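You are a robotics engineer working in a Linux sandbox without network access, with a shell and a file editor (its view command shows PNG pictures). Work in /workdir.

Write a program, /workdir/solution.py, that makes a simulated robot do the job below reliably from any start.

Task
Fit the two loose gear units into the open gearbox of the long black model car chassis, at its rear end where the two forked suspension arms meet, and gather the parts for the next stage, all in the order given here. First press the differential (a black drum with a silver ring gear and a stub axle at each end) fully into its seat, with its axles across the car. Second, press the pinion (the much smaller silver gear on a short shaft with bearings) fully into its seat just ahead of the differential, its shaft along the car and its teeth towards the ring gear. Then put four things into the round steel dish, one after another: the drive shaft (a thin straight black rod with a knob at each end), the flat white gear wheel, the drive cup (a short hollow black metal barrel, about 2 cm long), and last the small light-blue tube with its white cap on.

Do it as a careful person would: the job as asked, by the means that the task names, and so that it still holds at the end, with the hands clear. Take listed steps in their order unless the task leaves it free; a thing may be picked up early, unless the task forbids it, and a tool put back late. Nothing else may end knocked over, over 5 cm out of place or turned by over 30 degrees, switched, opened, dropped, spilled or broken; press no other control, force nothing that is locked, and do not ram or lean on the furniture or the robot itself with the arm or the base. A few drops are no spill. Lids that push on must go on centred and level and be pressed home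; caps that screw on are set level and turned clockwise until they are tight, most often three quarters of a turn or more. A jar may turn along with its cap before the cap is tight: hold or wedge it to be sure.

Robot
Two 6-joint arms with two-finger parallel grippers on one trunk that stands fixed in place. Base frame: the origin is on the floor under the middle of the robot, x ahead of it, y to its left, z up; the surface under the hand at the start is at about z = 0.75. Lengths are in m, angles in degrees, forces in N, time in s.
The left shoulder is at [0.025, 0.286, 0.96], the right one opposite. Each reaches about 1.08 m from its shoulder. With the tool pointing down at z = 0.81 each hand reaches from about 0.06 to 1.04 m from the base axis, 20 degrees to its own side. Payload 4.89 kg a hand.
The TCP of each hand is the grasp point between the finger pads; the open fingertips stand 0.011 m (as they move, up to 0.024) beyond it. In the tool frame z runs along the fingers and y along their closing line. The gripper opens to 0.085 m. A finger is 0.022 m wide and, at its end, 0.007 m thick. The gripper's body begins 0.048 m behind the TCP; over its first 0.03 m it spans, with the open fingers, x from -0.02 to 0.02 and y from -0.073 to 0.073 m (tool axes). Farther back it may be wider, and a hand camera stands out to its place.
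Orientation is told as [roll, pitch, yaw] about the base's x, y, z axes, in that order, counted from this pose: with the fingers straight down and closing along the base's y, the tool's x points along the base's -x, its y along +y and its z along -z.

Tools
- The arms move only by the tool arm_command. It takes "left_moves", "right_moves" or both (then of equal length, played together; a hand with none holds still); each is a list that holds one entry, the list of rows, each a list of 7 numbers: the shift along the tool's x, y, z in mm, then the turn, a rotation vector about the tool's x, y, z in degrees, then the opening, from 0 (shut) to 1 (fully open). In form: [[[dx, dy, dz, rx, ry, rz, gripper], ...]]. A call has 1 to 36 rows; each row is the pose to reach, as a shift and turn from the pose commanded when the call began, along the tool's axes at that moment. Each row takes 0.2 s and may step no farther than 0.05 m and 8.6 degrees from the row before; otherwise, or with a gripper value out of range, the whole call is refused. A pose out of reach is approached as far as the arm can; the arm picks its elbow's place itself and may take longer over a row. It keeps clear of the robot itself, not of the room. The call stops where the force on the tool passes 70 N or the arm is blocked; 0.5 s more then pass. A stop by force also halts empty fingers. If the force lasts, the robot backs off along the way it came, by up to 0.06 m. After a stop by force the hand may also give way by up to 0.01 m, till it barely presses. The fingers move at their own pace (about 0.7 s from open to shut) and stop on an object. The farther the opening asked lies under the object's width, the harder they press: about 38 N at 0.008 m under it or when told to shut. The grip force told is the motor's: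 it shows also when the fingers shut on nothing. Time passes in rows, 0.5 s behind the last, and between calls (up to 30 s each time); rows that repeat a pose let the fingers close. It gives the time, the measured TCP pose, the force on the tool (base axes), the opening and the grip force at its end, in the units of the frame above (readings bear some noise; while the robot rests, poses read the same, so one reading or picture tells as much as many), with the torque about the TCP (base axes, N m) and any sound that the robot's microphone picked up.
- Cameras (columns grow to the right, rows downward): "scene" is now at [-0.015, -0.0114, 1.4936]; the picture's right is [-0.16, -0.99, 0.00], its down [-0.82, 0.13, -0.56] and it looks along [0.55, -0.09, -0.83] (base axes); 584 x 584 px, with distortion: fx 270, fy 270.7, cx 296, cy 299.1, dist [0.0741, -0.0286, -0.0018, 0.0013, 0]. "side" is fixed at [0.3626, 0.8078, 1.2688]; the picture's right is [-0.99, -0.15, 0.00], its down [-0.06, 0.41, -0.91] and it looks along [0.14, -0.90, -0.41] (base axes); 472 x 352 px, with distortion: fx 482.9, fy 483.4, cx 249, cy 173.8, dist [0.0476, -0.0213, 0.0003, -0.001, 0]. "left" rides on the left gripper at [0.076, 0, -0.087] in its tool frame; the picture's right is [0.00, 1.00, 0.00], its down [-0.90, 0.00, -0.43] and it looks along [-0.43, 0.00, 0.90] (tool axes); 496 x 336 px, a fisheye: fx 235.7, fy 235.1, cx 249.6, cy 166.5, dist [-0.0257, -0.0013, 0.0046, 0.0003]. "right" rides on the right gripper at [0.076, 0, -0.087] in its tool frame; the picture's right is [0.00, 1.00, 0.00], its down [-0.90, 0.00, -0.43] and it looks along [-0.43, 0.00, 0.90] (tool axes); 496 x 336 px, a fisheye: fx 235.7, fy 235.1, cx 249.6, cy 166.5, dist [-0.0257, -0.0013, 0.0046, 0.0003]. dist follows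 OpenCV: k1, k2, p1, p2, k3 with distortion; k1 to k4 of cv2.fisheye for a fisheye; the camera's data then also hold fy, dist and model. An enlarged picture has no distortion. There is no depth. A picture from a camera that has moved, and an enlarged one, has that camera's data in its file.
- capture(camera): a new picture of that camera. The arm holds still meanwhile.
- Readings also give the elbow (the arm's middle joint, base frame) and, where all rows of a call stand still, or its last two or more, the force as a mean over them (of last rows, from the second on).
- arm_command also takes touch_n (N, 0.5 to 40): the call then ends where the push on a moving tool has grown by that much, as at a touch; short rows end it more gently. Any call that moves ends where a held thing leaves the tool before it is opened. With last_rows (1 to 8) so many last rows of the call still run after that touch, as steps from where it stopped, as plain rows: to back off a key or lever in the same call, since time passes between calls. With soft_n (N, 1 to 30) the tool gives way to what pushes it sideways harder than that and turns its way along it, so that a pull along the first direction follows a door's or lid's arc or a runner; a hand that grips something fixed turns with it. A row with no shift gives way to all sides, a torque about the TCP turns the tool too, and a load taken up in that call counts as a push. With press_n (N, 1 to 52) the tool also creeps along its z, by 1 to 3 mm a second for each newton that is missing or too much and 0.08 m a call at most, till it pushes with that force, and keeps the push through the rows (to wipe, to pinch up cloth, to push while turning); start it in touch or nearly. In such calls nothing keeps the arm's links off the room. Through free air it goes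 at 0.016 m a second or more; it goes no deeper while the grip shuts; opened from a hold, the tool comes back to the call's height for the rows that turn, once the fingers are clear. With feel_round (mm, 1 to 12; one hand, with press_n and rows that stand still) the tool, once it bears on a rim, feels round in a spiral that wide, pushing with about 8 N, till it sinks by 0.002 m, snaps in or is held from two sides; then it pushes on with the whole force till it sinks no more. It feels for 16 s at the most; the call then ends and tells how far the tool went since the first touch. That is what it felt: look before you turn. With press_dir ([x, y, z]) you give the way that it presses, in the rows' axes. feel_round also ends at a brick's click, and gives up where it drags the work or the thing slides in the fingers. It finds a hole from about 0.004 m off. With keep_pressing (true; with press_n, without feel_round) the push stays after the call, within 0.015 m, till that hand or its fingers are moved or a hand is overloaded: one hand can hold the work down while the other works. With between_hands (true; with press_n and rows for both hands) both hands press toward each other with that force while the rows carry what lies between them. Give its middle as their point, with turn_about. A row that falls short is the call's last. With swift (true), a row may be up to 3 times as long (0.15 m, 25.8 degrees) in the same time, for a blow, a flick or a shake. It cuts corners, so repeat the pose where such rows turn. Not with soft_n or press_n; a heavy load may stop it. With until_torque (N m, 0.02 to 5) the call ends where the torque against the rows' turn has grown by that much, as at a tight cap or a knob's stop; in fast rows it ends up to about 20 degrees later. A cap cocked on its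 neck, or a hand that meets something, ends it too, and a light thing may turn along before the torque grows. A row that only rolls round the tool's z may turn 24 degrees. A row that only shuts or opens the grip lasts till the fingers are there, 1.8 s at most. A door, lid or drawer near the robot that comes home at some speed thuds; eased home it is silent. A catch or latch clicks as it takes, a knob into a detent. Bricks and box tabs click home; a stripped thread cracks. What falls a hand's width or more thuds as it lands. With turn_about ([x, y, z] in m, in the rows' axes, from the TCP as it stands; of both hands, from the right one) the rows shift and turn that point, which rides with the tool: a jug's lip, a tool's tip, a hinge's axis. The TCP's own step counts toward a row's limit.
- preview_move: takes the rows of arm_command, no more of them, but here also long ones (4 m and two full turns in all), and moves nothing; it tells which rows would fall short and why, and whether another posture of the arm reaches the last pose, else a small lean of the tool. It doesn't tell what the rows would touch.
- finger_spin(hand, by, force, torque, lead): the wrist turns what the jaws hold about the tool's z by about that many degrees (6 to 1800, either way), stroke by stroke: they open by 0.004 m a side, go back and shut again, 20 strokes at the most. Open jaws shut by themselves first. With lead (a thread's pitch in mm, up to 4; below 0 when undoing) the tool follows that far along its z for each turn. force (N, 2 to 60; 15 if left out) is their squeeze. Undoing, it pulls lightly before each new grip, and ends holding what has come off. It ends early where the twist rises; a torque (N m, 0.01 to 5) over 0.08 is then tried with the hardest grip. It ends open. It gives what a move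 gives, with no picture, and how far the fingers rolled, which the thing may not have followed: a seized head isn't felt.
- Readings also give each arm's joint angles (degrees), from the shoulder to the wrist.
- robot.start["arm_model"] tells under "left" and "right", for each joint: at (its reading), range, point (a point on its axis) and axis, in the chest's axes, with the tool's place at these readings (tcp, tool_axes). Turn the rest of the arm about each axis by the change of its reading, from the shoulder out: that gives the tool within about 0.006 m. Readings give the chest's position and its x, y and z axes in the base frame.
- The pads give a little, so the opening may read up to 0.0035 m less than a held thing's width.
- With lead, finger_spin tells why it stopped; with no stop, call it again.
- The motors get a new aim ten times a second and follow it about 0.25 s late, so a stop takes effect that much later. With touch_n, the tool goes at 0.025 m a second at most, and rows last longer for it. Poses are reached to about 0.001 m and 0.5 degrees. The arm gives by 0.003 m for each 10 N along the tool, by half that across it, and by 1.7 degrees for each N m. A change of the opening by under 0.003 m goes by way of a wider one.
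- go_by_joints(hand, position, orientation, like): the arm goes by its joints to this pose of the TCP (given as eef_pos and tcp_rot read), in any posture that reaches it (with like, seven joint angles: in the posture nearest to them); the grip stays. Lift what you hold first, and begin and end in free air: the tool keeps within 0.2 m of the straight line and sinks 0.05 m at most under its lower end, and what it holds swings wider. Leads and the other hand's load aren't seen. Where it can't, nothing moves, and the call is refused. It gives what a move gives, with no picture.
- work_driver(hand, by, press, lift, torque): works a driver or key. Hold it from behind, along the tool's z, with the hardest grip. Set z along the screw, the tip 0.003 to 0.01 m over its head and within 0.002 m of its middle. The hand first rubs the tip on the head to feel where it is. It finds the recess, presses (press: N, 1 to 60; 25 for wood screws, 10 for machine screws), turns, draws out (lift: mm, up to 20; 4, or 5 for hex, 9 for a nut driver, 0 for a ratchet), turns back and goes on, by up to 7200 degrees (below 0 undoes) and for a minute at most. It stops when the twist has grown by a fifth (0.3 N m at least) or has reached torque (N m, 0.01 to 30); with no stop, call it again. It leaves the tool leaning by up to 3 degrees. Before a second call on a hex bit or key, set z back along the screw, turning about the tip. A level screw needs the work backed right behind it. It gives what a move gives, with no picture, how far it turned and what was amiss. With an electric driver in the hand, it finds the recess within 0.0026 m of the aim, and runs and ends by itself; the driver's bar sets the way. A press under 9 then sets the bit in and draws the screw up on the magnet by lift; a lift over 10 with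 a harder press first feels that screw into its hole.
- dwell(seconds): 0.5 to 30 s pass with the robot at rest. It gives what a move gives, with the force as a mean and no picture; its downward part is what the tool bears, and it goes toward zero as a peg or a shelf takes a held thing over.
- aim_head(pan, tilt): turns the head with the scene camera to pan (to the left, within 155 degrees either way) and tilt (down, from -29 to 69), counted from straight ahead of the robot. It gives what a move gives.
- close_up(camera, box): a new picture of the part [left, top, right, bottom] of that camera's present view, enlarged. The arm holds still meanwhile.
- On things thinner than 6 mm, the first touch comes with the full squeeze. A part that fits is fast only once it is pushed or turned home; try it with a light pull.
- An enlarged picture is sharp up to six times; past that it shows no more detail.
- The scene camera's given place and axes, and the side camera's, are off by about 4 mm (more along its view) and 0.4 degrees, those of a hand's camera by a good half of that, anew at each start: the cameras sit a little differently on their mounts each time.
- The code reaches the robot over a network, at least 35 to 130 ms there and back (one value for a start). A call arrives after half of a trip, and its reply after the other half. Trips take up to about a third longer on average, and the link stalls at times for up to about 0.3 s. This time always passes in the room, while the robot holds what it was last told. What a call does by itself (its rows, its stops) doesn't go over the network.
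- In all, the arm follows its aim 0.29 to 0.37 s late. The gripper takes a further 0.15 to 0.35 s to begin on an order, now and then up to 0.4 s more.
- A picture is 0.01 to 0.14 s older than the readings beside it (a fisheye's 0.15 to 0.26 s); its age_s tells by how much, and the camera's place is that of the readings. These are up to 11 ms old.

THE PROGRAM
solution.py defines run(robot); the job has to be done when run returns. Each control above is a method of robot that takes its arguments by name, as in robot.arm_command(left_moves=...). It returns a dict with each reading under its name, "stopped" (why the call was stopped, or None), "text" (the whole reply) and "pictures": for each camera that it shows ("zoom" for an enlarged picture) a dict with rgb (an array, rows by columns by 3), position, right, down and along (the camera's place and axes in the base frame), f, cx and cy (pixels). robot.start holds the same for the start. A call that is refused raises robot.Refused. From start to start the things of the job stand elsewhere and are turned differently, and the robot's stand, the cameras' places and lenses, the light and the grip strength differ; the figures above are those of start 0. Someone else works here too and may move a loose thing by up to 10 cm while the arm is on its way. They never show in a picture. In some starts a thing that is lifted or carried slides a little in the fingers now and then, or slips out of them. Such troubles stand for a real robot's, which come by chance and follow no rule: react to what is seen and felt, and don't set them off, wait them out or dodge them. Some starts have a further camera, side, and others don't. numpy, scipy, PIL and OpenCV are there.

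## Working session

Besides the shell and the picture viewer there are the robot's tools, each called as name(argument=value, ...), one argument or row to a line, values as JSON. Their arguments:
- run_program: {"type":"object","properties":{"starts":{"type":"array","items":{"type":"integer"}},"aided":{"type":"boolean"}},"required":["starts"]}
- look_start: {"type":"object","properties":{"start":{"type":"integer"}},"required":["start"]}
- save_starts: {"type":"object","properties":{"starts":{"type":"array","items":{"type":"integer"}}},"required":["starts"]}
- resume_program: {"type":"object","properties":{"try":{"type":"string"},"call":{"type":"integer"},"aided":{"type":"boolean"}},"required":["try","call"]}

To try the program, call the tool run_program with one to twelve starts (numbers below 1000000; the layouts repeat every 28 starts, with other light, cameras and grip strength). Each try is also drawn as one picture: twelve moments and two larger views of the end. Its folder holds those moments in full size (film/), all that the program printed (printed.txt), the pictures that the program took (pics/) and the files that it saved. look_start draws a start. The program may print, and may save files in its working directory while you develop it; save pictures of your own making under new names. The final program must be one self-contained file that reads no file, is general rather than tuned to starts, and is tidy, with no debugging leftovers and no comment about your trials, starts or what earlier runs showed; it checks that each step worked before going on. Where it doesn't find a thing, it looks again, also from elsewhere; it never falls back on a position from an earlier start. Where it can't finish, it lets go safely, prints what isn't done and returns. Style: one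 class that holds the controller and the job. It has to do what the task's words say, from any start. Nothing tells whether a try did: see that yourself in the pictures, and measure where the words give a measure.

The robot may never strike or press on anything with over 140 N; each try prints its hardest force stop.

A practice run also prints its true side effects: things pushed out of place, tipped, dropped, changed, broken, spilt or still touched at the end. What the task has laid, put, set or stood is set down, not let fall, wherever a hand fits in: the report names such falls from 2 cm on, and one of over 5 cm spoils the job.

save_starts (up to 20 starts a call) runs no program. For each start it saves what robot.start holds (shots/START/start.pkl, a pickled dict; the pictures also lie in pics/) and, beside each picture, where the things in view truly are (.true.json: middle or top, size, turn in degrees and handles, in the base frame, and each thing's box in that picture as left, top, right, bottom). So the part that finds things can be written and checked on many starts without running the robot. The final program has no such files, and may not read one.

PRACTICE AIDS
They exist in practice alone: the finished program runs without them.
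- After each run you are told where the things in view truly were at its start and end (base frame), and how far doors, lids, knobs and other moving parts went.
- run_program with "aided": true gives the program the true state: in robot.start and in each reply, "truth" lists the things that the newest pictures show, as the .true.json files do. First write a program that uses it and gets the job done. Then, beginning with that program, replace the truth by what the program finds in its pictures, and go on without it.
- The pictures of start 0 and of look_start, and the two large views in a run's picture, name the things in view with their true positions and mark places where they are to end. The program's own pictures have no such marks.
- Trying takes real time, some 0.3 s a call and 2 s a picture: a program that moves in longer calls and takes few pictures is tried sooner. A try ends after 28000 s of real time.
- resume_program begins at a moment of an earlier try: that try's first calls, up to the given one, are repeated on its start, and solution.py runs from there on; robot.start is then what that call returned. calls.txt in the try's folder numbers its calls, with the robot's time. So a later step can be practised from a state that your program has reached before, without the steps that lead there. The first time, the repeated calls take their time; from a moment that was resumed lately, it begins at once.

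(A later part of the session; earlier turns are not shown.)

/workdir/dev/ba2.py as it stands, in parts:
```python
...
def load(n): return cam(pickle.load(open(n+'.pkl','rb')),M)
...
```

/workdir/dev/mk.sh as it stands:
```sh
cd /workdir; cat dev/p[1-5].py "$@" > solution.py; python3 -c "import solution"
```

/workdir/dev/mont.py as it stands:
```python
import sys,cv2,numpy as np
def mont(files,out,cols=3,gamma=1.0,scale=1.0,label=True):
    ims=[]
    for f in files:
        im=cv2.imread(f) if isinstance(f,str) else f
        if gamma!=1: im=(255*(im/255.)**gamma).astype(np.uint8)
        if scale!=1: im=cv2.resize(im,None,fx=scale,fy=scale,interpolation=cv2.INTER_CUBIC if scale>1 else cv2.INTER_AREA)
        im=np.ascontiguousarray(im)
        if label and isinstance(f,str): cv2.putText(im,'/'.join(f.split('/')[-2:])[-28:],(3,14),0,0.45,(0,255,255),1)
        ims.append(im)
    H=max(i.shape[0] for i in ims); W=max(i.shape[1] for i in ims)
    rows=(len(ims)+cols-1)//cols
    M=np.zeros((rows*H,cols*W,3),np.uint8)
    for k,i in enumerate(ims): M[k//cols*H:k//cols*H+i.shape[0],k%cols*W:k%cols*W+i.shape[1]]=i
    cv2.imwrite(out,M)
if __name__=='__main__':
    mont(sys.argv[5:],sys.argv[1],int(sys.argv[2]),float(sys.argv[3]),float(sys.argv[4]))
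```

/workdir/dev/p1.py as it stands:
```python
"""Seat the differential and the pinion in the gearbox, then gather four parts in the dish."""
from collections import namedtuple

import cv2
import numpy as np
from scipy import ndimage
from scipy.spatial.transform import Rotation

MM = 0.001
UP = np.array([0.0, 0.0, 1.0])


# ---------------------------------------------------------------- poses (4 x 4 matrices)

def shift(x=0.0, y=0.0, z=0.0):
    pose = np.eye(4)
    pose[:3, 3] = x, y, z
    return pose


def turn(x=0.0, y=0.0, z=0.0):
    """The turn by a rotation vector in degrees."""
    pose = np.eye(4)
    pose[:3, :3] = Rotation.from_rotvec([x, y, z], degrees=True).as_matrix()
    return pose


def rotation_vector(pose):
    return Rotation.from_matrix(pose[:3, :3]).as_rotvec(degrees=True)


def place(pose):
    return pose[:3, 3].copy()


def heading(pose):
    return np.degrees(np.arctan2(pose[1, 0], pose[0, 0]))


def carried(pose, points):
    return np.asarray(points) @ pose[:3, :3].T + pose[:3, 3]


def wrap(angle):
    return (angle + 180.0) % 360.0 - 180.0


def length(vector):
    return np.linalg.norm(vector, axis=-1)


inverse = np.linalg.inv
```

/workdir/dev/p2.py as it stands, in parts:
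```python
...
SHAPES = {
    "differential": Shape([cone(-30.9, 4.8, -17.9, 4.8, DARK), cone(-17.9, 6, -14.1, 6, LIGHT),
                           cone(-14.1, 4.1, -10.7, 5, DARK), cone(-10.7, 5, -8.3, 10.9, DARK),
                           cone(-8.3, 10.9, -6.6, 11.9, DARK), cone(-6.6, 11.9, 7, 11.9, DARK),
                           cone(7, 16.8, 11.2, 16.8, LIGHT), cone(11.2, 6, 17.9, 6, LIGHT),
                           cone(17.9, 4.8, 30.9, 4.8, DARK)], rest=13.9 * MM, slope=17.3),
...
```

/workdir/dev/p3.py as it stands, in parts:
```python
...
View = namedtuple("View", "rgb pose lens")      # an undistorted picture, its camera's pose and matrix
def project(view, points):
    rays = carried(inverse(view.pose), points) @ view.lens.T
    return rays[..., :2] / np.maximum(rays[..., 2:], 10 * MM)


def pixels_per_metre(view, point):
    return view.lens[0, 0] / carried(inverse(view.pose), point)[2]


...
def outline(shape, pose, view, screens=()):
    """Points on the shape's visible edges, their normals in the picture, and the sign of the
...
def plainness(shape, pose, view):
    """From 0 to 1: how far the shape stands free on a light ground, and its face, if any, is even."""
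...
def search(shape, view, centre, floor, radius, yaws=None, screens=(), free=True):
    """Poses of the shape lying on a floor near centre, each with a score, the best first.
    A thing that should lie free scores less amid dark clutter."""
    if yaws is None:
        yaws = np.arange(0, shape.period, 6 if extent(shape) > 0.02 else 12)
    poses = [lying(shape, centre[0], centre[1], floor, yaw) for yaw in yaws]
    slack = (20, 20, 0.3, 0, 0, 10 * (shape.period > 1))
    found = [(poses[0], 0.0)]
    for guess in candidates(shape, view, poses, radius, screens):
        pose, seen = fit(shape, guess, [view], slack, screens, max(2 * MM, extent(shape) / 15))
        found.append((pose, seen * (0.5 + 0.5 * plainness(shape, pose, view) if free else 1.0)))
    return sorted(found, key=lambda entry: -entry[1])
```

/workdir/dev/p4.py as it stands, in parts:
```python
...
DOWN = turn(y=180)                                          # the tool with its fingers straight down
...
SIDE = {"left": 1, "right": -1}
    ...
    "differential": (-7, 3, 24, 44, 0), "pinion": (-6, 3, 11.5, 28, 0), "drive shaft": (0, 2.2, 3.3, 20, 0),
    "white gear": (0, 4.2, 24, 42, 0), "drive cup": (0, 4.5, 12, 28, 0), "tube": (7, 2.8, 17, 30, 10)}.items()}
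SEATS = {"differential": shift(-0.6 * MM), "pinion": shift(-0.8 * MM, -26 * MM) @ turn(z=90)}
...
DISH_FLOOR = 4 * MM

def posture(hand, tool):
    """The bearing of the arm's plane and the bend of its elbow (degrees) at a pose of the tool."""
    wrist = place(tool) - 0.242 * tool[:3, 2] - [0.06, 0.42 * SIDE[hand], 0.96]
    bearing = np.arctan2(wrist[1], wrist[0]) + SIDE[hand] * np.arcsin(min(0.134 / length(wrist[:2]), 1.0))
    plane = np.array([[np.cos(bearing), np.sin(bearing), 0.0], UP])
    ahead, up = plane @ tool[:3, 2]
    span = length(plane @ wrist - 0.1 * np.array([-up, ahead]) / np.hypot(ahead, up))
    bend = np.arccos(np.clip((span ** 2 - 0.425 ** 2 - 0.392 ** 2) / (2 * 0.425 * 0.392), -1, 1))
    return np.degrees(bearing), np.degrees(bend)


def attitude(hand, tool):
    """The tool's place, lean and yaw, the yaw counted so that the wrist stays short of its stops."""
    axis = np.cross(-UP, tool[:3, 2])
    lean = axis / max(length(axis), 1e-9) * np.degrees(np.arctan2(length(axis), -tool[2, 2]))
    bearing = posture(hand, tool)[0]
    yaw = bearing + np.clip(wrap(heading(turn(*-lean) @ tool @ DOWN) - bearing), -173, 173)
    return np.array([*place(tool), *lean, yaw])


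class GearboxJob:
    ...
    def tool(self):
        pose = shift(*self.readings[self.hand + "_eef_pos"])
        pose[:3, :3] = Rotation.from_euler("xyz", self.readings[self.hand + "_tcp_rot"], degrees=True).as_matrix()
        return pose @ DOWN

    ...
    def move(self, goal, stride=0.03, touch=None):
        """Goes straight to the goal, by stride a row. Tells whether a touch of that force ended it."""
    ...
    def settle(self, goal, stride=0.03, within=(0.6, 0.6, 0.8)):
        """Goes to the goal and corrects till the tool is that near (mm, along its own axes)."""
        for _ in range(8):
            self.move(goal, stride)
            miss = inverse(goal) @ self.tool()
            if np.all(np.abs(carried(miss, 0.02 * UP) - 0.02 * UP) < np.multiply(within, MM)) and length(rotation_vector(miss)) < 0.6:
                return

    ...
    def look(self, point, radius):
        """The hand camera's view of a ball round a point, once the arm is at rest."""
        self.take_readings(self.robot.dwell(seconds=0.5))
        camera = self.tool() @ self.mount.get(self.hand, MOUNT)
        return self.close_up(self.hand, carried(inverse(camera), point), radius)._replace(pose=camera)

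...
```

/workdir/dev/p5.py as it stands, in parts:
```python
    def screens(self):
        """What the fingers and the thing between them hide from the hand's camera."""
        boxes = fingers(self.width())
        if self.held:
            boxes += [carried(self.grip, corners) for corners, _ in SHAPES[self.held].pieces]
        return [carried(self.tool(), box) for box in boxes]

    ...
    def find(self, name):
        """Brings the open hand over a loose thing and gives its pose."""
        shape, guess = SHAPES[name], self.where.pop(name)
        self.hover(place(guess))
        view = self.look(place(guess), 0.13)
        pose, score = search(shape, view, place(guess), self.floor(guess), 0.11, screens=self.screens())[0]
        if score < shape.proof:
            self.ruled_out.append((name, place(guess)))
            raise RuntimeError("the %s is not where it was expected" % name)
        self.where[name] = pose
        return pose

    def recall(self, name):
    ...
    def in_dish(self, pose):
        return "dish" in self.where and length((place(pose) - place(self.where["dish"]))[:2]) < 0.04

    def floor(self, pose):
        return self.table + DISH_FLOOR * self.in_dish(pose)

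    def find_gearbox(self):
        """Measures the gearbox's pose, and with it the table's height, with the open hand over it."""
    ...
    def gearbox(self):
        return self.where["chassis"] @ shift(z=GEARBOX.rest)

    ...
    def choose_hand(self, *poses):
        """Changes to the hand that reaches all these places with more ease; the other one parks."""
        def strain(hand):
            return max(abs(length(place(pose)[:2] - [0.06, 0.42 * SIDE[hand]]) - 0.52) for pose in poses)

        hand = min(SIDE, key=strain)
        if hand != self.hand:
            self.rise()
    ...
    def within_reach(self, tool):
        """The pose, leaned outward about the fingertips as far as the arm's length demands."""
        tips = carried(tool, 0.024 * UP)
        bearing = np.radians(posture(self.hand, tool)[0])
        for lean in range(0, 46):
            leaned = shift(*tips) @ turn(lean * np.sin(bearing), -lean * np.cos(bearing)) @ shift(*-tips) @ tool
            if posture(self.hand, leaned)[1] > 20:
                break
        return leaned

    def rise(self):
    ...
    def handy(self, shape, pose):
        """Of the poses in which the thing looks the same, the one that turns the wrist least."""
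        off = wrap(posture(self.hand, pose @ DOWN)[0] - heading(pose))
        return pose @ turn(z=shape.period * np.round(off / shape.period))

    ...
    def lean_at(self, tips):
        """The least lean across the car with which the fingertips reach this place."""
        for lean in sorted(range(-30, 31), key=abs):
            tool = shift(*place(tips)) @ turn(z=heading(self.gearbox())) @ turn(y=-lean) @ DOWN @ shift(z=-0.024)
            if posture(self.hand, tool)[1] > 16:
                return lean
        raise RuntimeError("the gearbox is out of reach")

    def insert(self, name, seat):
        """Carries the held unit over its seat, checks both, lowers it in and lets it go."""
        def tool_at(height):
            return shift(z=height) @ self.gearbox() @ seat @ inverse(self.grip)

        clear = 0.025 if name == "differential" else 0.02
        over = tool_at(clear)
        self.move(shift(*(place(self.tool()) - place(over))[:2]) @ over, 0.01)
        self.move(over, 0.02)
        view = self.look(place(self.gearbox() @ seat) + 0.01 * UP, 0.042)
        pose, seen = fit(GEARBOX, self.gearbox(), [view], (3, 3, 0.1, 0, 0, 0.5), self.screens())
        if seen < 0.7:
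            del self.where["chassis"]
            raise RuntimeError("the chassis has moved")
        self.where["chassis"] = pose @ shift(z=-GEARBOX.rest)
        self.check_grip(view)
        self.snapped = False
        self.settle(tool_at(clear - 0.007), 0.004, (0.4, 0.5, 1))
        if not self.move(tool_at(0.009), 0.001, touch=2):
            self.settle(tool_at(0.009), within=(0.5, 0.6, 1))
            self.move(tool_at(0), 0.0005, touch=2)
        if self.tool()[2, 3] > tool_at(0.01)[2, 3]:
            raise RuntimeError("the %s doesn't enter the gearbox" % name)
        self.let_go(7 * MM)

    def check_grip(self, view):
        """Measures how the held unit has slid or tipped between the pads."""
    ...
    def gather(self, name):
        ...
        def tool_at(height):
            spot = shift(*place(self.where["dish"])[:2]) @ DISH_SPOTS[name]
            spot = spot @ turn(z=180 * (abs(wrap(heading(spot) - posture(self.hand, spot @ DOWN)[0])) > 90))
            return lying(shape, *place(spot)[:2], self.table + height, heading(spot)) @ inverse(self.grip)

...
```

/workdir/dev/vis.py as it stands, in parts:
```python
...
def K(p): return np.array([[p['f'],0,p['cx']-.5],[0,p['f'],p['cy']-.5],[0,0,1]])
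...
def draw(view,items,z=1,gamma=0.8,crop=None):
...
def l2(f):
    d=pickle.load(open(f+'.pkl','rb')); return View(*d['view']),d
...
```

```bash
cd /workdir; cp -r dev dev_bak1; cat > dev/ed.py <<'E'
import sys
def rep(f,a,b):
    p='/workdir/dev/'+f; s=open(p).read()
    assert s.count(a)==1,(f,s.count(a),a[:60])
    open(p,'w').write(s.replace(a,b))
E
cat > /tmp/e1.py <<'E'
exec(open('/workdir/dev/ed.py').read())
rep('p4.py','(0, 4.2, 24, 42, 0)','(0, 4.2, 25.5, 42, 0)')
rep('p4.py','''def posture(hand, tool):
    """The bearing of the arm's plane and the bend of its elbow (degrees) at a pose of the tool."""
    wrist = place(tool) - 0.242 * tool[:3, 2] - [0.06, 0.42 * SIDE[hand], 0.96]
''','''Posture = namedtuple("Posture", "bearing bend radius")


def posture(hand, tool):
    """The bearing of the arm's plane, the bend of its elbow (degrees) and the wrist's level
    distance from the shoulder at a pose of the tool."""
    wrist = place(tool) - 0.242 * tool[:3, 2] - [0.06, 0.42 * SIDE[hand], 0.96]
''')
rep('p4.py','return np.degrees(bearing), np.degrees(bend)','return Posture(np.degrees(bearing), np.degrees(bend), length(wrist[:2]))')
rep('p4.py','bearing = posture(hand, tool)[0]','bearing = posture(hand, tool).bearing')
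rep('p5.py','''        def strain(hand):
            return max(abs(length(place(pose)[:2] - [0.06, 0.42 * SIDE[hand]]) - 0.52) for pose in poses)

        hand = min(SIDE, key=strain)
''','''        tools = [shift(*place(pose)) @ DOWN for pose in poses]
        hand = min(SIDE, key=lambda side: max(posture(side, tool).radius for tool in tools))
''')
rep('p5.py','''leaned outward about the fingertips as far as the arm's length demands."""''','''leaned about the fingertips so that the arm is neither stretched nor cramped."""''')
rep('p5.py','np.radians(posture(self.hand, tool)[0])','np.radians(posture(self.hand, tool).bearing)')
rep('p5.py','for lean in range(0, 46):','for lean in sorted(range(-35, 46), key=abs):')
rep('p5.py','''            if posture(self.hand, leaned)[1] > 20:
                break
        return leaned
''','''            arm = posture(self.hand, leaned)
            if arm.bend > 20 and arm.radius > 0.29:
                return leaned
        raise RuntimeError("a place is out of the %s hand's reach" % self.hand)
''')
rep('p5.py','posture(self.hand, pose @ DOWN)[0]','posture(self.hand, pose @ DOWN).bearing')
rep('p5.py','posture(self.hand, tool)[1] > 16','posture(self.hand, tool).bend > 16')
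rep('p5.py','posture(self.hand, spot @ DOWN)[0]','posture(self.hand, spot @ DOWN).bearing')
rep('p5.py','''        view = self.look(place(guess), 0.13)
        pose, score = search(shape, view, place(guess), self.floor(guess), 0.11, screens=self.screens())[0]
        if score < shape.proof:
            self.ruled_out.append((name, place(guess)))
            raise RuntimeError("the %s is not where it was expected" % name)
        self.where[name] = pose
        return pose
''','''        areas = [(place(guess), self.table, 0.11, True)]
        if self.in_dish(guess):
            areas.insert(0, (place(self.where["dish"]), self.table + DISH_FLOOR, 0.035, False))
        for centre, floor, radius, free in areas:
            view = self.look(centre, radius + 0.025)
            pose, score = search(shape, view, centre, floor, radius, screens=self.screens(), free=free)[0]
            if score >= shape.proof:
                self.where[name] = pose
                return pose
        self.ruled_out.append((name, place(guess)))
        raise RuntimeError("the %s is not where it was expected" % name)
''')
rep('p5.py','''    def floor(self, pose):
        return self.table + DISH_FLOOR * self.in_dish(pose)

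''','')
rep('p5.py','''        clear = 0.025 if name == "differential" else 0.02
        over = tool_at(clear)
        self.move(shift(*(place(self.tool()) - place(over))[:2]) @ over, 0.01)
        self.move(over, 0.02)
        view = self.look(place(self.gearbox() @ seat) + 0.01 * UP, 0.042)
''','''        over = shift(*(place(self.gearbox()) - place(self.gearbox() @ seat)) * 0.6) @ tool_at(0.026)
        self.move(shift(*(place(self.tool()) - place(over))[:2]) @ over, 0.01)
        self.move(over, 0.02)
        view = self.look(place(self.gearbox() @ seat) + 0.01 * UP, 0.042)
''')
rep('p5.py','''        self.check_grip(view)
        self.snapped = False
        self.settle(tool_at(clear - 0.007), 0.004, (0.4, 0.5, 1))
''','''        self.check_grip(view)
        self.snapped = False
        self.move(tool_at(0.024), 0.004)
        self.settle(tool_at(0.018 if name == "differential" else 0.013), 0.004, (0.4, 0.5, 1))
''')
rep('p3.py','''        found.append((pose, seen * (0.5 + 0.5 * plainness(shape, pose, view) if free else 1.0)))
''','''        if free:
            shown = len(outline(shape, pose, view, screens)[0]) / len(outline(shape, pose, view)[0])
            seen *= 0.5 + 0.5 * shown * plainness(shape, pose, view)
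        found.append((pose, seen))
''')
rep('p3.py','scores less amid dark clutter.','scores less amid dark clutter or behind the screens.')
E
python3 /tmp/e1.py && sh dev/mk.sh dev/dbg.py
```

```text
(no output)
```

run_program(
  starts=[8,3,22,26],
  aided=true,
)

```text
start 8: the program ran to its end; ended at 386 s after 219 calls; force stops 0; side effects: none; picture: runs/014_start8/film.png
truly, at the start (base frame, m): model car chassis middle [0.843, -0.271, 0.766], turned -179.0 degrees; drive shaft middle [0.419, -0.193, 0.753], turned 128.0 degrees; steel parts dish middle [0.451, -0.01, 0.76], turned -23.0 degrees; spur gear middle [0.261, -0.242, 0.752], turned -12.0 degrees; drive cup middle [0.754, 0.032, 0.756], turned 47.0 degrees; thread lock tube middle [0.679, 0.138, 0.756], turned 39.0 degrees; white cap middle [0.66, 0.161, 0.758], turned 39.0 degrees; small screwdriver middle [0.585, 0.214, 0.758], turned 7.0 degrees; 3 mm silver hex key middle [0.562, 0.259, 0.751], turned -10.0 degrees; art brush middle [0.615, 0.33, 0.755], turned 2.0 degrees; cocktail stick middle [0.723, 0.142, 0.751], turned -18.0 degrees; grease pot lid middle [0.75, 0.37, 0.779], turned -80.0 degrees; art brush middle [0.6, 0.358, 0.755], turned -1.0 degrees; cocktail stick middle [0.785, 0.175, 0.751], turned -59.0 degrees; cocktail stick middle [0.8, 0.18, 0.751], turned -50.0 degrees; model rear wing middle [0.69, -0.5, 0.781], turned -6.0 degrees
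truly, at the end (base frame, m): model car chassis middle [0.843, -0.271, 0.766], turned -179.0 degrees; drive shaft middle [0.445, -0.026, 0.757], turned 180.0 degrees; steel parts dish middle [0.451, -0.01, 0.76], turned -23.0 degrees; spur gear middle [0.45, 0.01, 0.757], turned 66.0 degrees; drive cup middle [0.45, -0.035, 0.763], turned -28.0 degrees; thread lock tube middle [0.45, -0.012, 0.76], turned -94.0 degrees; hub carrier middle [0.518, -0.564, 0.766], turned -70.0 degrees; hub carrier middle [0.517, -0.612, 0.766], turned -120.0 degrees; instruction sheet middle [0.335, 0.6, 0.75], its own corners [[0.223, 0.663, 0.75], [0.238, 0.515, 0.75], [0.447, 0.537, 0.75], [0.432, 0.684, 0.75]], 100% lying open; parts scale tare button middle [0.529, 0.445, 0.769], slid to -0.0 (shut 0.0, open 0.002); model shock absorber middle [0.516, -0.665, 0.757], turned -90.0 degrees; model shock absorber middle [0.516, -0.7, 0.757], turned -90.0 degrees; shock absorber rod middle [0.542, -0.7, 0.757], slid to -0.0 (shut 0.0, open 0.011); tester knob middle [0.62, -0.645, 0.782], turned to 45.0 degrees (shut 0.0, open 135.0); parts scale middle [0.615, 0.5, 0.759], turned -90.0 degrees; servo tester middle [0.631, -0.645, 0.763], turned -90.0 degrees
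truly, parts that move: parts scale tare button slides from 0 (shut) to 2 (open) mm: -0 at the start, -0 to -0 on the way, -0 at the end; crown gear turns from 0 (shut) to 360 (open) degrees: -0 at the start, -17.6 to -0 on the way, -10.6 at the end; shock absorber rod slides from 0 (shut) to 11 (open) mm: -0 at the start, -0 to -0 on the way, -0 at the end; tester switch slides from 0 (shut) to 10 (open) mm: 0 at the start, 0 to 0 on the way, 0 at the end; left suspension arm turns from 0 (shut) to 22 (open) degrees: -0 at the start, -0 to -0 on the way, -0 at the end; right suspension arm turns from 0 (shut) to 22 (open) degrees: -0 at the start, -0 to -0 on the way, -0 at the end; pinion shaft turns from 0 (shut) to 360 (open) degrees: -0 at the start, -0 to -0 on the way, -0 at the end; grub screw turns from 0 (shut) to 400 (open) degrees: -0 at the start, -0 to -0 on the way, 0 at the end

start 3: the program ran to its end; ended at 362 s after 200 calls; force stops 0; side effects: none; picture: runs/014_start3/film.png
truly, at the start (base frame, m): model car chassis middle [0.893, -0.221, 0.766], turned -179.0 degrees; drive shaft middle [0.518, -0.308, 0.753], turned 30.0 degrees; steel parts dish middle [0.437, -0.084, 0.76], turned 90.0 degrees; spur gear middle [0.344, -0.269, 0.752], turned -37.0 degrees; drive cup middle [0.804, 0.082, 0.756], turned 47.0 degrees; thread lock tube middle [0.729, 0.188, 0.756], turned 39.0 degrees; white cap middle [0.71, 0.211, 0.758], turned 39.0 degrees; small screwdriver middle [0.635, 0.264, 0.758], turned 7.0 degrees; 3 mm silver hex key middle [0.612, 0.309, 0.751], turned -10.0 degrees; cocktail stick middle [0.773, 0.192, 0.751], turned -18.0 degrees; hub carrier middle [0.568, -0.514, 0.766], turned -70.0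 degrees; 2 mm black hex key middle [0.7, 0.025, 0.751], turned -102.0 degrees; art brush middle [0.665, 0.38, 0.755], turned 2.0 degrees; cocktail stick middle [0.835, 0.225, 0.751], turned -59.0 degrees; pinion shaft middle [0.6, 0.001, 0.756], turned to -0.0 degrees (shut 0.0, open 360.0); pinion in its bearings middle [0.6, 0.0, 0.756], turned -180.0 degrees
truly, at the end (base frame, m): model car chassis middle [0.893, -0.221, 0.766], turned -179.0 degrees; drive shaft middle [0.437, -0.097, 0.757], turned 0.0 degrees; steel parts dish middle [0.437, -0.088, 0.76], turned 89.0 degrees; spur gear middle [0.439, -0.065, 0.756], turned 43.0 degrees; drive cup middle [0.437, -0.116, 0.761], turned 11.0 degrees; thread lock tube middle [0.437, -0.086, 0.76], turned -92.0 degrees; instruction sheet middle [0.385, 0.65, 0.75], its own corners [[0.273, 0.713, 0.75], [0.288, 0.565, 0.75], [0.497, 0.587, 0.75], [0.482, 0.735, 0.75]], 100% lying open; hub carrier middle [0.567, -0.561, 0.766], turned -120.0 degrees; parts scale tare button middle [0.579, 0.495, 0.769], slid to -0.0 (shut 0.0, open 0.002); hub carrier middle [0.568, -0.514, 0.766], turned -70.0 degrees; model shock absorber middle [0.567, -0.615, 0.757], turned -90.0 degrees; model shock absorber middle [0.567, -0.65, 0.757], turned -90.0 degrees; shock absorber rod middle [0.592, -0.65, 0.757], slid to -0.0 (shut 0.0, open 0.011); tester knob middle [0.67, -0.595, 0.782], turned to 45.0 degrees (shut 0.0, open 135.0); parts scale middle [0.665, 0.55, 0.759], turned -90.0 degrees; servo tester middle [0.681, -0.595, 0.763], turned -90.0 degrees
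truly, parts that move: pinion shaft turns from 0 (shut) to 360 (open) degrees: -0 at the start, -0 to 0.1 on the way, 0.1 at the end; parts scale tare button slides from 0 (shut) to 2 (open) mm: -0 at the start, -0 to -0 on the way, -0 at the end; crown gear turns from 0 (shut) to 360 (open) degrees: -0 at the start, -0 to 1.6 on the way, 1.1 at the end; shock absorber rod slides from 0 (shut) to 11 (open) mm: -0 at the start, -0 to -0 on the way, -0 at the end; tester switch slides from 0 (shut) to 10 (open) mm: 0 at the start, 0 to 0 on the way, 0 at the end; tester knob turns from 0 (shut) to 135 (open) degrees: 45 at the start, 45 to 45 on the way, 45 at the end; left suspension arm turns from 0 (shut) to 22 (open) degrees: -0 at the start, -0 to -0 on the way, -0 at the end; right suspension arm turns from 0 (shut) to 22 (open) degrees: -0 at the start, -0 to -0 on the way, -0 at the end

start 22: the program ran to its end; ended at 483 s after 294 calls; force stops 0; side effects: none; picture: runs/014_start22/film.png
truly, at the start (base frame, m): model car chassis middle [0.943, -0.171, 0.766], turned -179.0 degrees; drive shaft middle [0.47, -0.136, 0.753], turned -34.0 degrees; steel parts dish middle [0.525, -0.004, 0.76], turned -160.0 degrees; spur gear middle [0.45, -0.262, 0.752], turned 117.0 degrees; drive cup middle [0.854, 0.132, 0.756], turned 47.0 degrees; thread lock tube middle [0.779, 0.238, 0.756], turned 39.0 degrees; small screwdriver middle [0.685, 0.314, 0.758], turned 7.0 degrees; white cap middle [0.76, 0.261, 0.758], turned 39.0 degrees; 3 mm silver hex key middle [0.662, 0.359, 0.751], turned -10.0 degrees; 2 mm black hex key middle [0.75, 0.075, 0.751], turned -102.0 degrees; pinion shaft middle [0.65, 0.051, 0.756], turned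 to -0.0 degrees (shut 0.0, open 360.0); pinion in its bearings middle [0.65, 0.05, 0.756], turned 180.0 degrees; art brush middle [0.715, 0.43, 0.755], turned 2.0 degrees; crown gear middle [0.667, -0.05, 0.765], turned to -0.0 degrees (shut 0.0, open 360.0); differential middle [0.664, -0.05, 0.764], turned 180.0 degrees; art brush middle [0.7, 0.458, 0.755], turned -1.0 degrees
truly, at the end (base frame, m): model car chassis middle [0.943, -0.171, 0.766], turned -179.0 degrees; drive shaft middle [0.523, -0.014, 0.757], turned -3.0 degrees; steel parts dish middle [0.525, -0.004, 0.76], turned -160.0 degrees; spur gear middle [0.525, 0.018, 0.756], turned -155.0 degrees; drive cup middle [0.524, -0.028, 0.76], turned 0.0 degrees; thread lock tube middle [0.523, -0.002, 0.761], turned -96.0 degrees; instruction sheet middle [0.435, 0.7, 0.75], its own corners [[0.323, 0.763, 0.75], [0.338, 0.615, 0.75], [0.547, 0.637, 0.75], [0.532, 0.784, 0.75]], 100% lying open; parts scale tare button middle [0.629, 0.545, 0.769], slid to -0.0 (shut 0.0, open 0.002); model shock absorber middle [0.616, -0.565, 0.757], turned -90.0 degrees; hub carrier middle [0.617, -0.512, 0.766], turned -120.0 degrees; model shock absorber middle [0.616, -0.6, 0.757], turned -90.0 degrees; hub carrier middle [0.618, -0.464, 0.766], turned -70.0 degrees; tester knob middle [0.72, -0.545, 0.782], turned to 45.0 degrees (shut 0.0, open 135.0); narrow model wheel middle [0.625, -0.785, 0.771], turned -40.0 degrees; parts scale middle [0.715, 0.6, 0.759], turned -90.0 degrees; servo tester middle [0.731, -0.545, 0.763], turned -90.0 degrees
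truly, parts that move: pinion shaft turns from 0 (shut) to 360 (open) degrees: -0 at the start, -0.2 to -0 on the way, -0.2 at the end; crown gear turns from 0 (shut) to 360 (open) degrees: -0 at the start, -1 to -0 on the way, -1 at the end; parts scale tare button slides from 0 (shut) to 2 (open) mm: -0 at the start, -0 to -0 on the way, -0 at the end; shock absorber rod slides from 0 (shut) to 11 (open) mm: -0 at the start, -0 to -0 on the way, -0 at the end; tester switch slides from 0 (shut) to 10 (open) mm: 0 at the start, 0 to 0 on the way, 0 at the end; tester knob turns from 0 (shut) to 135 (open) degrees: 45 at the start, 45 to 45 on the way, 45 at the end; right suspension arm turns from 0 (shut) to 22 (open) degrees: -0 at the start, -0 to -0 on the way, -0 at the end; left suspension arm turns from 0 (shut) to 22 (open) degrees: -0 at the start, -0 to -0 on the way, -0 at the end
Trying again: the pinion is not where it was expected
Trying again: the pinion is not where it was expected
Trying again: a place is out of the left hand's reach
Trying again: a place is out of the left hand's reach
Trying again: a place is out of the left hand's reach

start 26: the program ran to its end; ended at 382 s after 199 calls; force stops 0; side effects: none; picture: runs/014_start26/film.png
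truly, at the start (base frame, m): model car chassis middle [0.877, -0.193, 0.766], turned 176.0 degrees; drive shaft middle [0.45, -0.093, 0.753], turned 38.0 degrees; steel parts dish middle [0.392, 0.071, 0.76], turned 148.0 degrees; spur gear middle [0.334, -0.147, 0.752], turned -157.0 degrees; drive cup middle [0.754, 0.132, 0.756], turned 47.0 degrees; thread lock tube middle [0.679, 0.238, 0.756], turned 39.0 degrees; gearbox cover middle [0.688, -0.182, 0.761], turned 176.0 degrees; model rear wing middle [0.69, -0.4, 0.781], turned -6.0 degrees; small screwdriver middle [0.585, 0.314, 0.758], turned 7.0 degrees; crown gear middle [0.567, -0.05, 0.765], turned to -0.0 degrees (shut 0.0, open 360.0); differential middle [0.564, -0.05, 0.764], turned 180.0 degrees; white cap middle [0.66, 0.261, 0.758], turned 39.0 degrees; hub carrier middle [0.518, -0.464, 0.766], turned -70.0 degrees; 3 mm silver hex key middle [0.562, 0.359, 0.751], turned -10.0 degrees; pinion shaft middle [0.55, 0.051, 0.756], turned to -0.0 degrees (shut 0.0, open 360.0); pinion in its bearings middle [0.55, 0.05, 0.756], turned 180.0 degrees
truly, at the end (base frame, m): model car chassis middle [0.877, -0.193, 0.766], turned 176.0 degrees; drive shaft middle [0.392, 0.059, 0.758], turned 1.0 degrees; steel parts dish middle [0.392, 0.071, 0.76], turned 148.0 degrees; spur gear middle [0.393, 0.093, 0.756], turned -91.0 degrees; drive cup middle [0.393, 0.044, 0.76], turned 0.0 degrees; thread lock tube middle [0.39, 0.072, 0.76], turned -91.0 degrees; parts scale tare button middle [0.529, 0.545, 0.769], slid to -0.0 (shut 0.0, open 0.002); model shock absorber middle [0.516, -0.565, 0.757], turned -90.0 degrees; model shock absorber middle [0.516, -0.6, 0.757], turned -90.0 degrees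; hub carrier middle [0.517, -0.512, 0.766], turned -120.0 degrees; shock absorber rod middle [0.542, -0.565, 0.757], slid to -0.0 (shut 0.0, open 0.011); shock absorber rod middle [0.542, -0.6, 0.757], slid to -0.0 (shut 0.0, open 0.011); hub carrier middle [0.518, -0.464, 0.766], turned -70.0 degrees; tester switch middle [0.59, -0.54, 0.78], slid to 0.0 (shut 0.0, open 0.01); instruction sheet middle [0.335, 0.7, 0.75], its own corners [[0.223, 0.763, 0.75], [0.238, 0.615, 0.75], [0.447, 0.637, 0.75], [0.432, 0.784, 0.75]], 100% lying open; tester knob middle [0.62, -0.545, 0.782], turned to 45.0 degrees (shut 0.0, open 135.0)
truly, parts that move: crown gear turns from 0 (shut) to 360 (open) degrees: -0 at the start, -0.1 to 0.5 on the way, -0.1 at the end; pinion shaft turns from 0 (shut) to 360 (open) degrees: -0 at the start, -0 to -0 on the way, 0 at the end; parts scale tare button slides from 0 (shut) to 2 (open) mm: -0 at the start, -0 to -0 on the way, -0 at the end; shock absorber rod slides from 0 (shut) to 11 (open) mm: -0 at the start, -0 to -0 on the way, -0 at the end; tester switch slides from 0 (shut) to 10 (open) mm: 0 at the start, 0 to 0 on the way, 0 at the end; tester knob turns from 0 (shut) to 135 (open) degrees: 45 at the start, 45 to 45 on the way, 45 at the end; left suspension arm turns from 0 (shut) to 22 (open) degrees: -0 at the start, -0 to -0 on the way, -0 at the end; right suspension arm turns from 0 (shut) to 22 (open) degrees: -0 at the start, -0 to -0 on the way, -0 at the end
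```

```bash
cd /workdir; cat > dev/sum.sh <<'E'
for d in runs/$1_start*; do echo "$d: $(cat $d/short.txt) | snaps $(grep -c 'snap' $d/log.txt) | $(grep 'Not done' $d/printed.txt)"; done
E
sh dev/sum.sh 014; grep -v settle runs/014_start22/log.txt | awk '$1>12 && $1<290' | cut -c1-150 | grep -v 'set_jaws\|let_go'
```

```text
runs/014_start22: 101s pinion: the pinion is not where it was expected; 129s pinion: the pinion is not where it was expected; 153s pinion: a place is out of the left hand's reach; 177s pinion: a place is out of the left hand's reach; 200s pinion: a place is out of the left hand's reach | snaps 2 | 
runs/014_start26:  | snaps 2 | 
runs/014_start3:  | snaps 2 | 
runs/014_start8:  | snaps 2 | 
  12.1 seat differential right
  12.1 spot differential right
  15.5     search [672.  -43.  763.8] h0.1 p17.3 [0.95, 0.31]
  15.5 find_gearbox right
  15.5 spot chassis right
  15.5     search [949.1  23.3 750. ] h0.2 p0.0 [0.68, 0.33]
  29.9   look v03 find_gearbox truth [0.664, -0.05, 0.764] 180.0 17
  29.9     search [942.8  15.1 781.6] h0.8 p0.0 [1.0, 0.55]
  32.3   look v04 find_gearbox truth [0.664, -0.05, 0.764] 180.0 17
  32.3     fit [942.8  14.9 781.3] h0.7 p0.0 d [ 0.  -0.1 -0.3] 1.00
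  32.3 find differential left
  37.8   look v05 find truth [0.664, -0.05, 0.764] 180.0 17
  37.8     search [664.4 -50.1 763.3] h-0.1 p17.3 [0.9, 0.39]
  37.8 pick differential 13 left
  41.8   look v06 pick truth [0.664, -0.05, 0.764] 180.0 17
  41.8     fit [665.  -50.  763.4] h-0.1 p17.3 d [0.6 0.1 0.1] 0.78
  51.5 insert differential left
  58.2   look v07 insert truth [0.942, 0.015, 0.809] -179.0 0 believed [942.5  14.5 808.2] h0.6 p0.1
  58.2     fit [943.   14.9 781.3] h0.7 p0.0 d [ 0.2 -0.   0. ] 1.00
  58.2     fit [-7.3 -0.  21.1] h180.0 p11.1 d [ 0.3 -0.  -1.5] 0.68
  58.2     fit [-7.2 -0.  21. ] h-180.0 p11.2 d [ 0.3 -0.  -1.5] 0.70
  58.2     fit [-7.3 -0.  21.1] h-179.9 p11.0 d [ 0.2 -0.  -1.4] 0.69
  69.4     ! [929.7  13.7 807.2] F [0.7, 0.2, -0.2] w 0.024 ['touch']
  73.3 press differential left
  84.3     ! [928.   14.6 816.7] F [0.6, 0.2, 2.0] w 0.0 ['heard: snap', 'touch']
  86.1 seat pinion left
  86.1 spot pinion left
  86.1 find_gearbox left
  94.0   look v08 find_gearbox truth [0.65, 0.05, 0.756] 180.0 0
  94.0     search [943.7  15.2 781.7] h0.5 p0.0 [1.0, 0.58]
  96.7   look v09 find_gearbox truth [0.65, 0.05, 0.756] 180.0 0
  96.7     fit [943.5  15.  781.6] h0.6 p0.0 d [-0.2 -0.2 -0.1] 1.00
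  96.7 find pinion left
 101.2   look v10 find
 101.2     search [1038.6   38.   755.4] h17.0 p0.0 [0.27, 0.27]
 101.2 EXC the pinion is not where it was expected
 101.2 recover left
 101.2 seat pinion left
 101.2 spot pinion left
 108.3     search [658.   56.8 755.4] h89.5 p0.0 [0.83, 0.34]
 108.3     search [ 624.1 -559.4  755.4] h0.4 p0.0 [0.51, 0.26]
 108.3 find_gearbox left
 121.5   look v11 find_gearbox truth [0.65, 0.05, 0.756] 180.0 0
 121.5     search [943.3  15.1 781.6] h0.7 p0.0 [1.0, 0.58]
 124.0   look v12 find_gearbox truth [0.65, 0.05, 0.756] 180.0 0
 124.0     fit [943.6  15.  781.5] h0.6 p0.0 d [ 0.3 -0.1 -0.1] 1.00
 124.0 find pinion left
 129.4   look v13 find truth [0.65, 0.05, 0.756] 180.0 0
 129.4     search [650.   49.6 755.2] h90.3 p0.0 [0.64, 0.38]
 129.4 EXC the pinion is not where it was expected
 129.4 recover left
 129.4 seat pinion left
 129.4 spot pinion left
 135.8     search [ 651.9 -558.3  755.3] h-176.7 p0.0 [0.53, 0.27]
 135.8 find_gearbox left
 149.3   look v14 find_gearbox truth [0.65, 0.05, 0.756] 180.0 0
 149.3     search [943.6  15.  781.7] h0.5 p0.0 [1.0, 0.58]
 152.0   look v15 find_gearbox truth [0.65, 0.05, 0.756] 180.0 0
 152.0     fit [943.4  15.2 781.6] h0.6 p0.0 d [-0.2  0.2 -0. ] 1.00
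 152.0 find pinion left
 153.3 EXC a place is out of the left hand's reach
 153.3 recover left
 153.3 seat pinion left
 153.3 spot pinion left
 159.8 find_gearbox left
 172.6   look v16 find_gearbox truth [0.65, 0.05, 0.756] 180.0 0
 172.6     search [943.6  14.8 781.8] h0.6 p0.0 [1.0, 0.57]
 175.3   look v17 find_gearbox truth [0.65, 0.05, 0.756] 180.0 0
 175.3     fit [943.5  14.8 781.6] h0.6 p0.0 d [-0.1 -0.  -0.3] 1.00
 175.3 find pinion left
 176.7 EXC a place is out of the left hand's reach
 176.7 recover left
 176.7 seat pinion left
 176.7 spot pinion left
 183.2     search [ 612.9 -501.1  755.4] h132.9 p0.0 [0.45, 0.36]
 183.2 find_gearbox left
 195.9   look v18 find_gearbox truth [0.65, 0.05, 0.756] 180.0 0
 195.9     search [943.6  15.1 781.8] h0.5 p0.0 [1.0, 0.58]
 198.4   look v19 find_gearbox truth [0.65, 0.05, 0.756] 180.0 0
 198.4     fit [943.8  14.9 781.3] h0.5 p0.0 d [ 0.2 -0.2 -0.5] 1.00
 198.4 find pinion left
 199.7 EXC a place is out of the left hand's reach
 199.7 recover left
 199.7 seat pinion left
 199.7 spot pinion left
 206.3     search [658.1  56.9 755.1] h90.5 p0.0 [0.8, 0.34]
 206.3     search [ 624.6 -594.3  755.1] h-0.5 p0.0 [0.47, 0.35]
 206.3 find_gearbox left
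 218.3   look v20 find_gearbox truth [0.65, 0.05, 0.756] 180.0 0
 218.3     search [943.5  14.9 781.6] h0.5 p0.0 [1.0, 0.56]
 220.7   look v21 find_gearbox truth [0.65, 0.05, 0.756] 180.0 0
 220.7     fit [943.9  14.8 781.4] h0.5 p0.0 d [ 0.4 -0.  -0.2] 1.00
 220.7 find pinion left
 226.2   look v22 find truth [0.65, 0.05, 0.756] 180.0 0
 226.2     search [650.2  49.8 755.1] h88.8 p0.0 [0.69, 0.46]
 226.2 pick pinion 0.0 left
 231.6   look v23 pick truth [0.65, 0.05, 0.756] 180.0 0
 231.6     fit [650.4  49.7 755. ] h89.6 p0.0 d [ 0.1 -0.  -0.1] 0.93
 248.2 insert pinion left
 255.2   look v24 insert truth [0.944, 0.006, 0.808] -179.0 19 believed [943.9   5.8 807.3] h90.4 p0.2
 255.2     fit [943.5  14.8 781.5] h0.6 p0.0 d [-0.4 -0.1  0. ] 1.00
 255.2     fit [-5.5 -0.1 19.7] h179.8 p-0.1 d [ 0.2 -0.1 -1.1] 0.72
 255.2     fit [-5.5 -0.1 19.7] h179.8 p-0.1 d [ 0.2 -0.1 -1.1] 0.72
 255.2     fit [-5.5 -0.1 19.7] h179.8 p-0.1 d [ 0.2 -0.1 -1.1] 0.72
 265.4     ! [936.4 -17.7 808.2] F [0.1, 0.1, 0.2] w 0.0113 ['touch']
 269.3 press pinion left
 279.7     ! [935.3 -17.5 810.8] F [-0.1, 0.5, 1.2] w 0.0001 ['heard: snap', 'touch']
 281.7 gather drive shaft left
 281.7 spot drive shaft left
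 281.7     search [ 478.  -130.1  752.6] h145.8 p0.0 [1.0, 0.32]
 281.7 spot dish left
 281.7     search [532.6   2.2 770.7] h0.0 p0.0 [0.86, 0.5]
 281.7     search [532.7   2.2 770.7] h0.0 p0.0 [0.5, 0.22]
 289.4 find dish right
```

```bash
cd /workdir; ls runs/014_start22/pics | head -30 | tr '\n' ' '; ls runs/014_start22/pics | wc -l; cat runs/014_start22/pics/$(ls runs/014_start22/pics | grep 'zoom.json' | sed -n 4p); du -sh runs; df -h . | tail -1
```

```text
000_left.json 000_left.png 000_right.json 000_right.png 000_scene.json 000_scene.png 000_side.json 000_side.png 003_zoom.json 003_zoom.png 008_zoom.json 008_zoom.png 014_zoom.json 014_zoom.png 015_zoom.json 015_zoom.png 016_zoom.json 016_zoom.png 017_zoom.json 017_zoom.png 018_zoom.json 018_zoom.png 019_zoom.json 019_zoom.png 020_zoom.json 020_zoom.png 026_zoom.json 026_zoom.png 029_zoom.json 029_zoom.png 180
{"position": [-0.0085, -0.0068, 1.5011], "right": [-0.0866, -0.9962, 0.0], "down": [-0.7634, 0.0664, -0.6425], "along": [0.6401, -0.0556, -0.7663], "f": 1030.0, "cx": 253.5, "cy": 52.9, "age_s": 0.027}786M	runs
/dev/vda        252G  2.3G   79G   3% /
```

```bash
cd /workdir; cat >> dev/vis.py <<'E'
def zoom(f):
    p=json.load(open(f+'.json')); T=shift(*p['position']); T[:3,:3]=np.array([p['right'],p['down'],p['along']]).T
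    return View(cv2.imread(f+'.png')[...,::-1],T,K(p))
E
cat > dev/t13.py <<'E'
exec(open('dev/vis.py').read())
sh=SHAPES['pinion']; ims=[]
cs=[(x, y) for y in (-0.07, -0.4, 0.26) for x in (0.38, 0.8)]
for k,c in zip(range(15,21),cs):
    v=zoom(f'runs/014_start22/pics/0{k}_zoom'); u=project(v,[.658,.057,.755]); print(k,v.rgb.shape,u,pixels_per_metre(v,[.658,.057,.755]))
    if (u>0).all() and (u<v.rgb.shape[0]).all():
        print('  ',[(place(p)*1000,round(s,2)) for p,s in search(sh,v,c,.75,.26)])
        r=search(sh,v,(.658,.057),.75,.02); print('  local',[(place(p)*1000,round(s,2)) for p,s in r[:2]])
        ims+= [draw(v,[]),draw(v,[(sh,r[0][0])],8,crop=(place(r[0][0]),400))]
for k in (13,22):
    v,d=l2(f'runs/014_start22/v{k}'); r=search(sh,v,(.65,.05),.75,.02); print(r[0][1], pixels_per_metre(v,[.658,.057,.755]))
    ims+=[draw(v,[(sh,r[0][0])],6,crop=(place(r[0][0]),400))]
mont(ims,'v/a.png',3)
E
python3 dev/t13.py
```

```text
15 (584, 584, 3) [127.46  26.3 ] 1035.4093036383997
   [(array([ 461.7 , -123.24,  755.5 ]), np.float64(0.37)), (array([ 486.69, -141.5 ,  755.5 ]), np.float64(0.36)), (array([ 498.19, -146.25,  755.5 ]), np.float64(0.35)), (array([ 490.08, -140.1 ,  755.5 ]), np.float64(0.34)), (array([380. , -70. , 755.5]), 0.0)]
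  local [(array([657.24,  57.01, 755.5 ]), np.float64(0.72)), (array([657.82,  37.43, 755.5 ]), np.float64(0.49))]
16 (584, 584, 3) [131.77 436.42] 1391.6705242300977
   [(array([1058.38,   73.39,  755.5 ]), np.float64(0.36)), (array([901.59,  80.  , 755.5 ]), np.float64(0.32)), (array([1059.93,   66.01,  755.5 ]), np.float64(0.27)), (array([ 776.05, -126.94,  755.5 ]), np.float64(0.27)), (array([800. , -70. , 755.5]), 0.0)]
  local [(array([657.89,  56.83, 755.49]), np.float64(0.84)), (array([657.94,  37.3 , 755.5 ]), np.float64(0.49))]
17 (584, 584, 3) [-267.95   68.51] 999.220240598611
18 (584, 584, 3) [-282.13  459.19] 1380.9143304932716
19 (584, 584, 3) [552.65   7.65] 977.8083783000693
   [(array([319.9 , 454.52, 755.5 ]), np.float64(0.28)), (array([317.79, 445.42, 755.5 ]), np.float64(0.23)), (array([313.55, 438.96, 755.5 ]), np.float64(0.23)), (array([306.99, 433.57, 755.5 ]), np.float64(0.21)), (array([380. , 260. , 755.5]), 0.0)]
  local [(array([656.87,  56.88, 755.5 ]), np.float64(0.71)), (array([657.5 ,  37.41, 755.5 ]), np.float64(0.49))]
20 (584, 584, 3) [552.64 404.56] 1322.6097289291674
   [(array([1054.74,   70.28,  755.5 ]), np.float64(0.4)), (array([1058.4 ,   73.45,  755.5 ]), np.float64(0.38)), (array([901.25,  80.77, 755.5 ]), np.float64(0.33)), (array([1010.94,   82.67,  755.5 ]), np.float64(0.31)), (array([800. , 260. , 755.5]), 0.0)]
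  local [(array([657.55,  57.05, 755.5 ]), np.float64(0.78)), (array([657.86,  37.48, 755.5 ]), np.float64(0.49))]
0.6606988969190865 1433.848880862295
0.6825833531811654 1429.0635544071665
```

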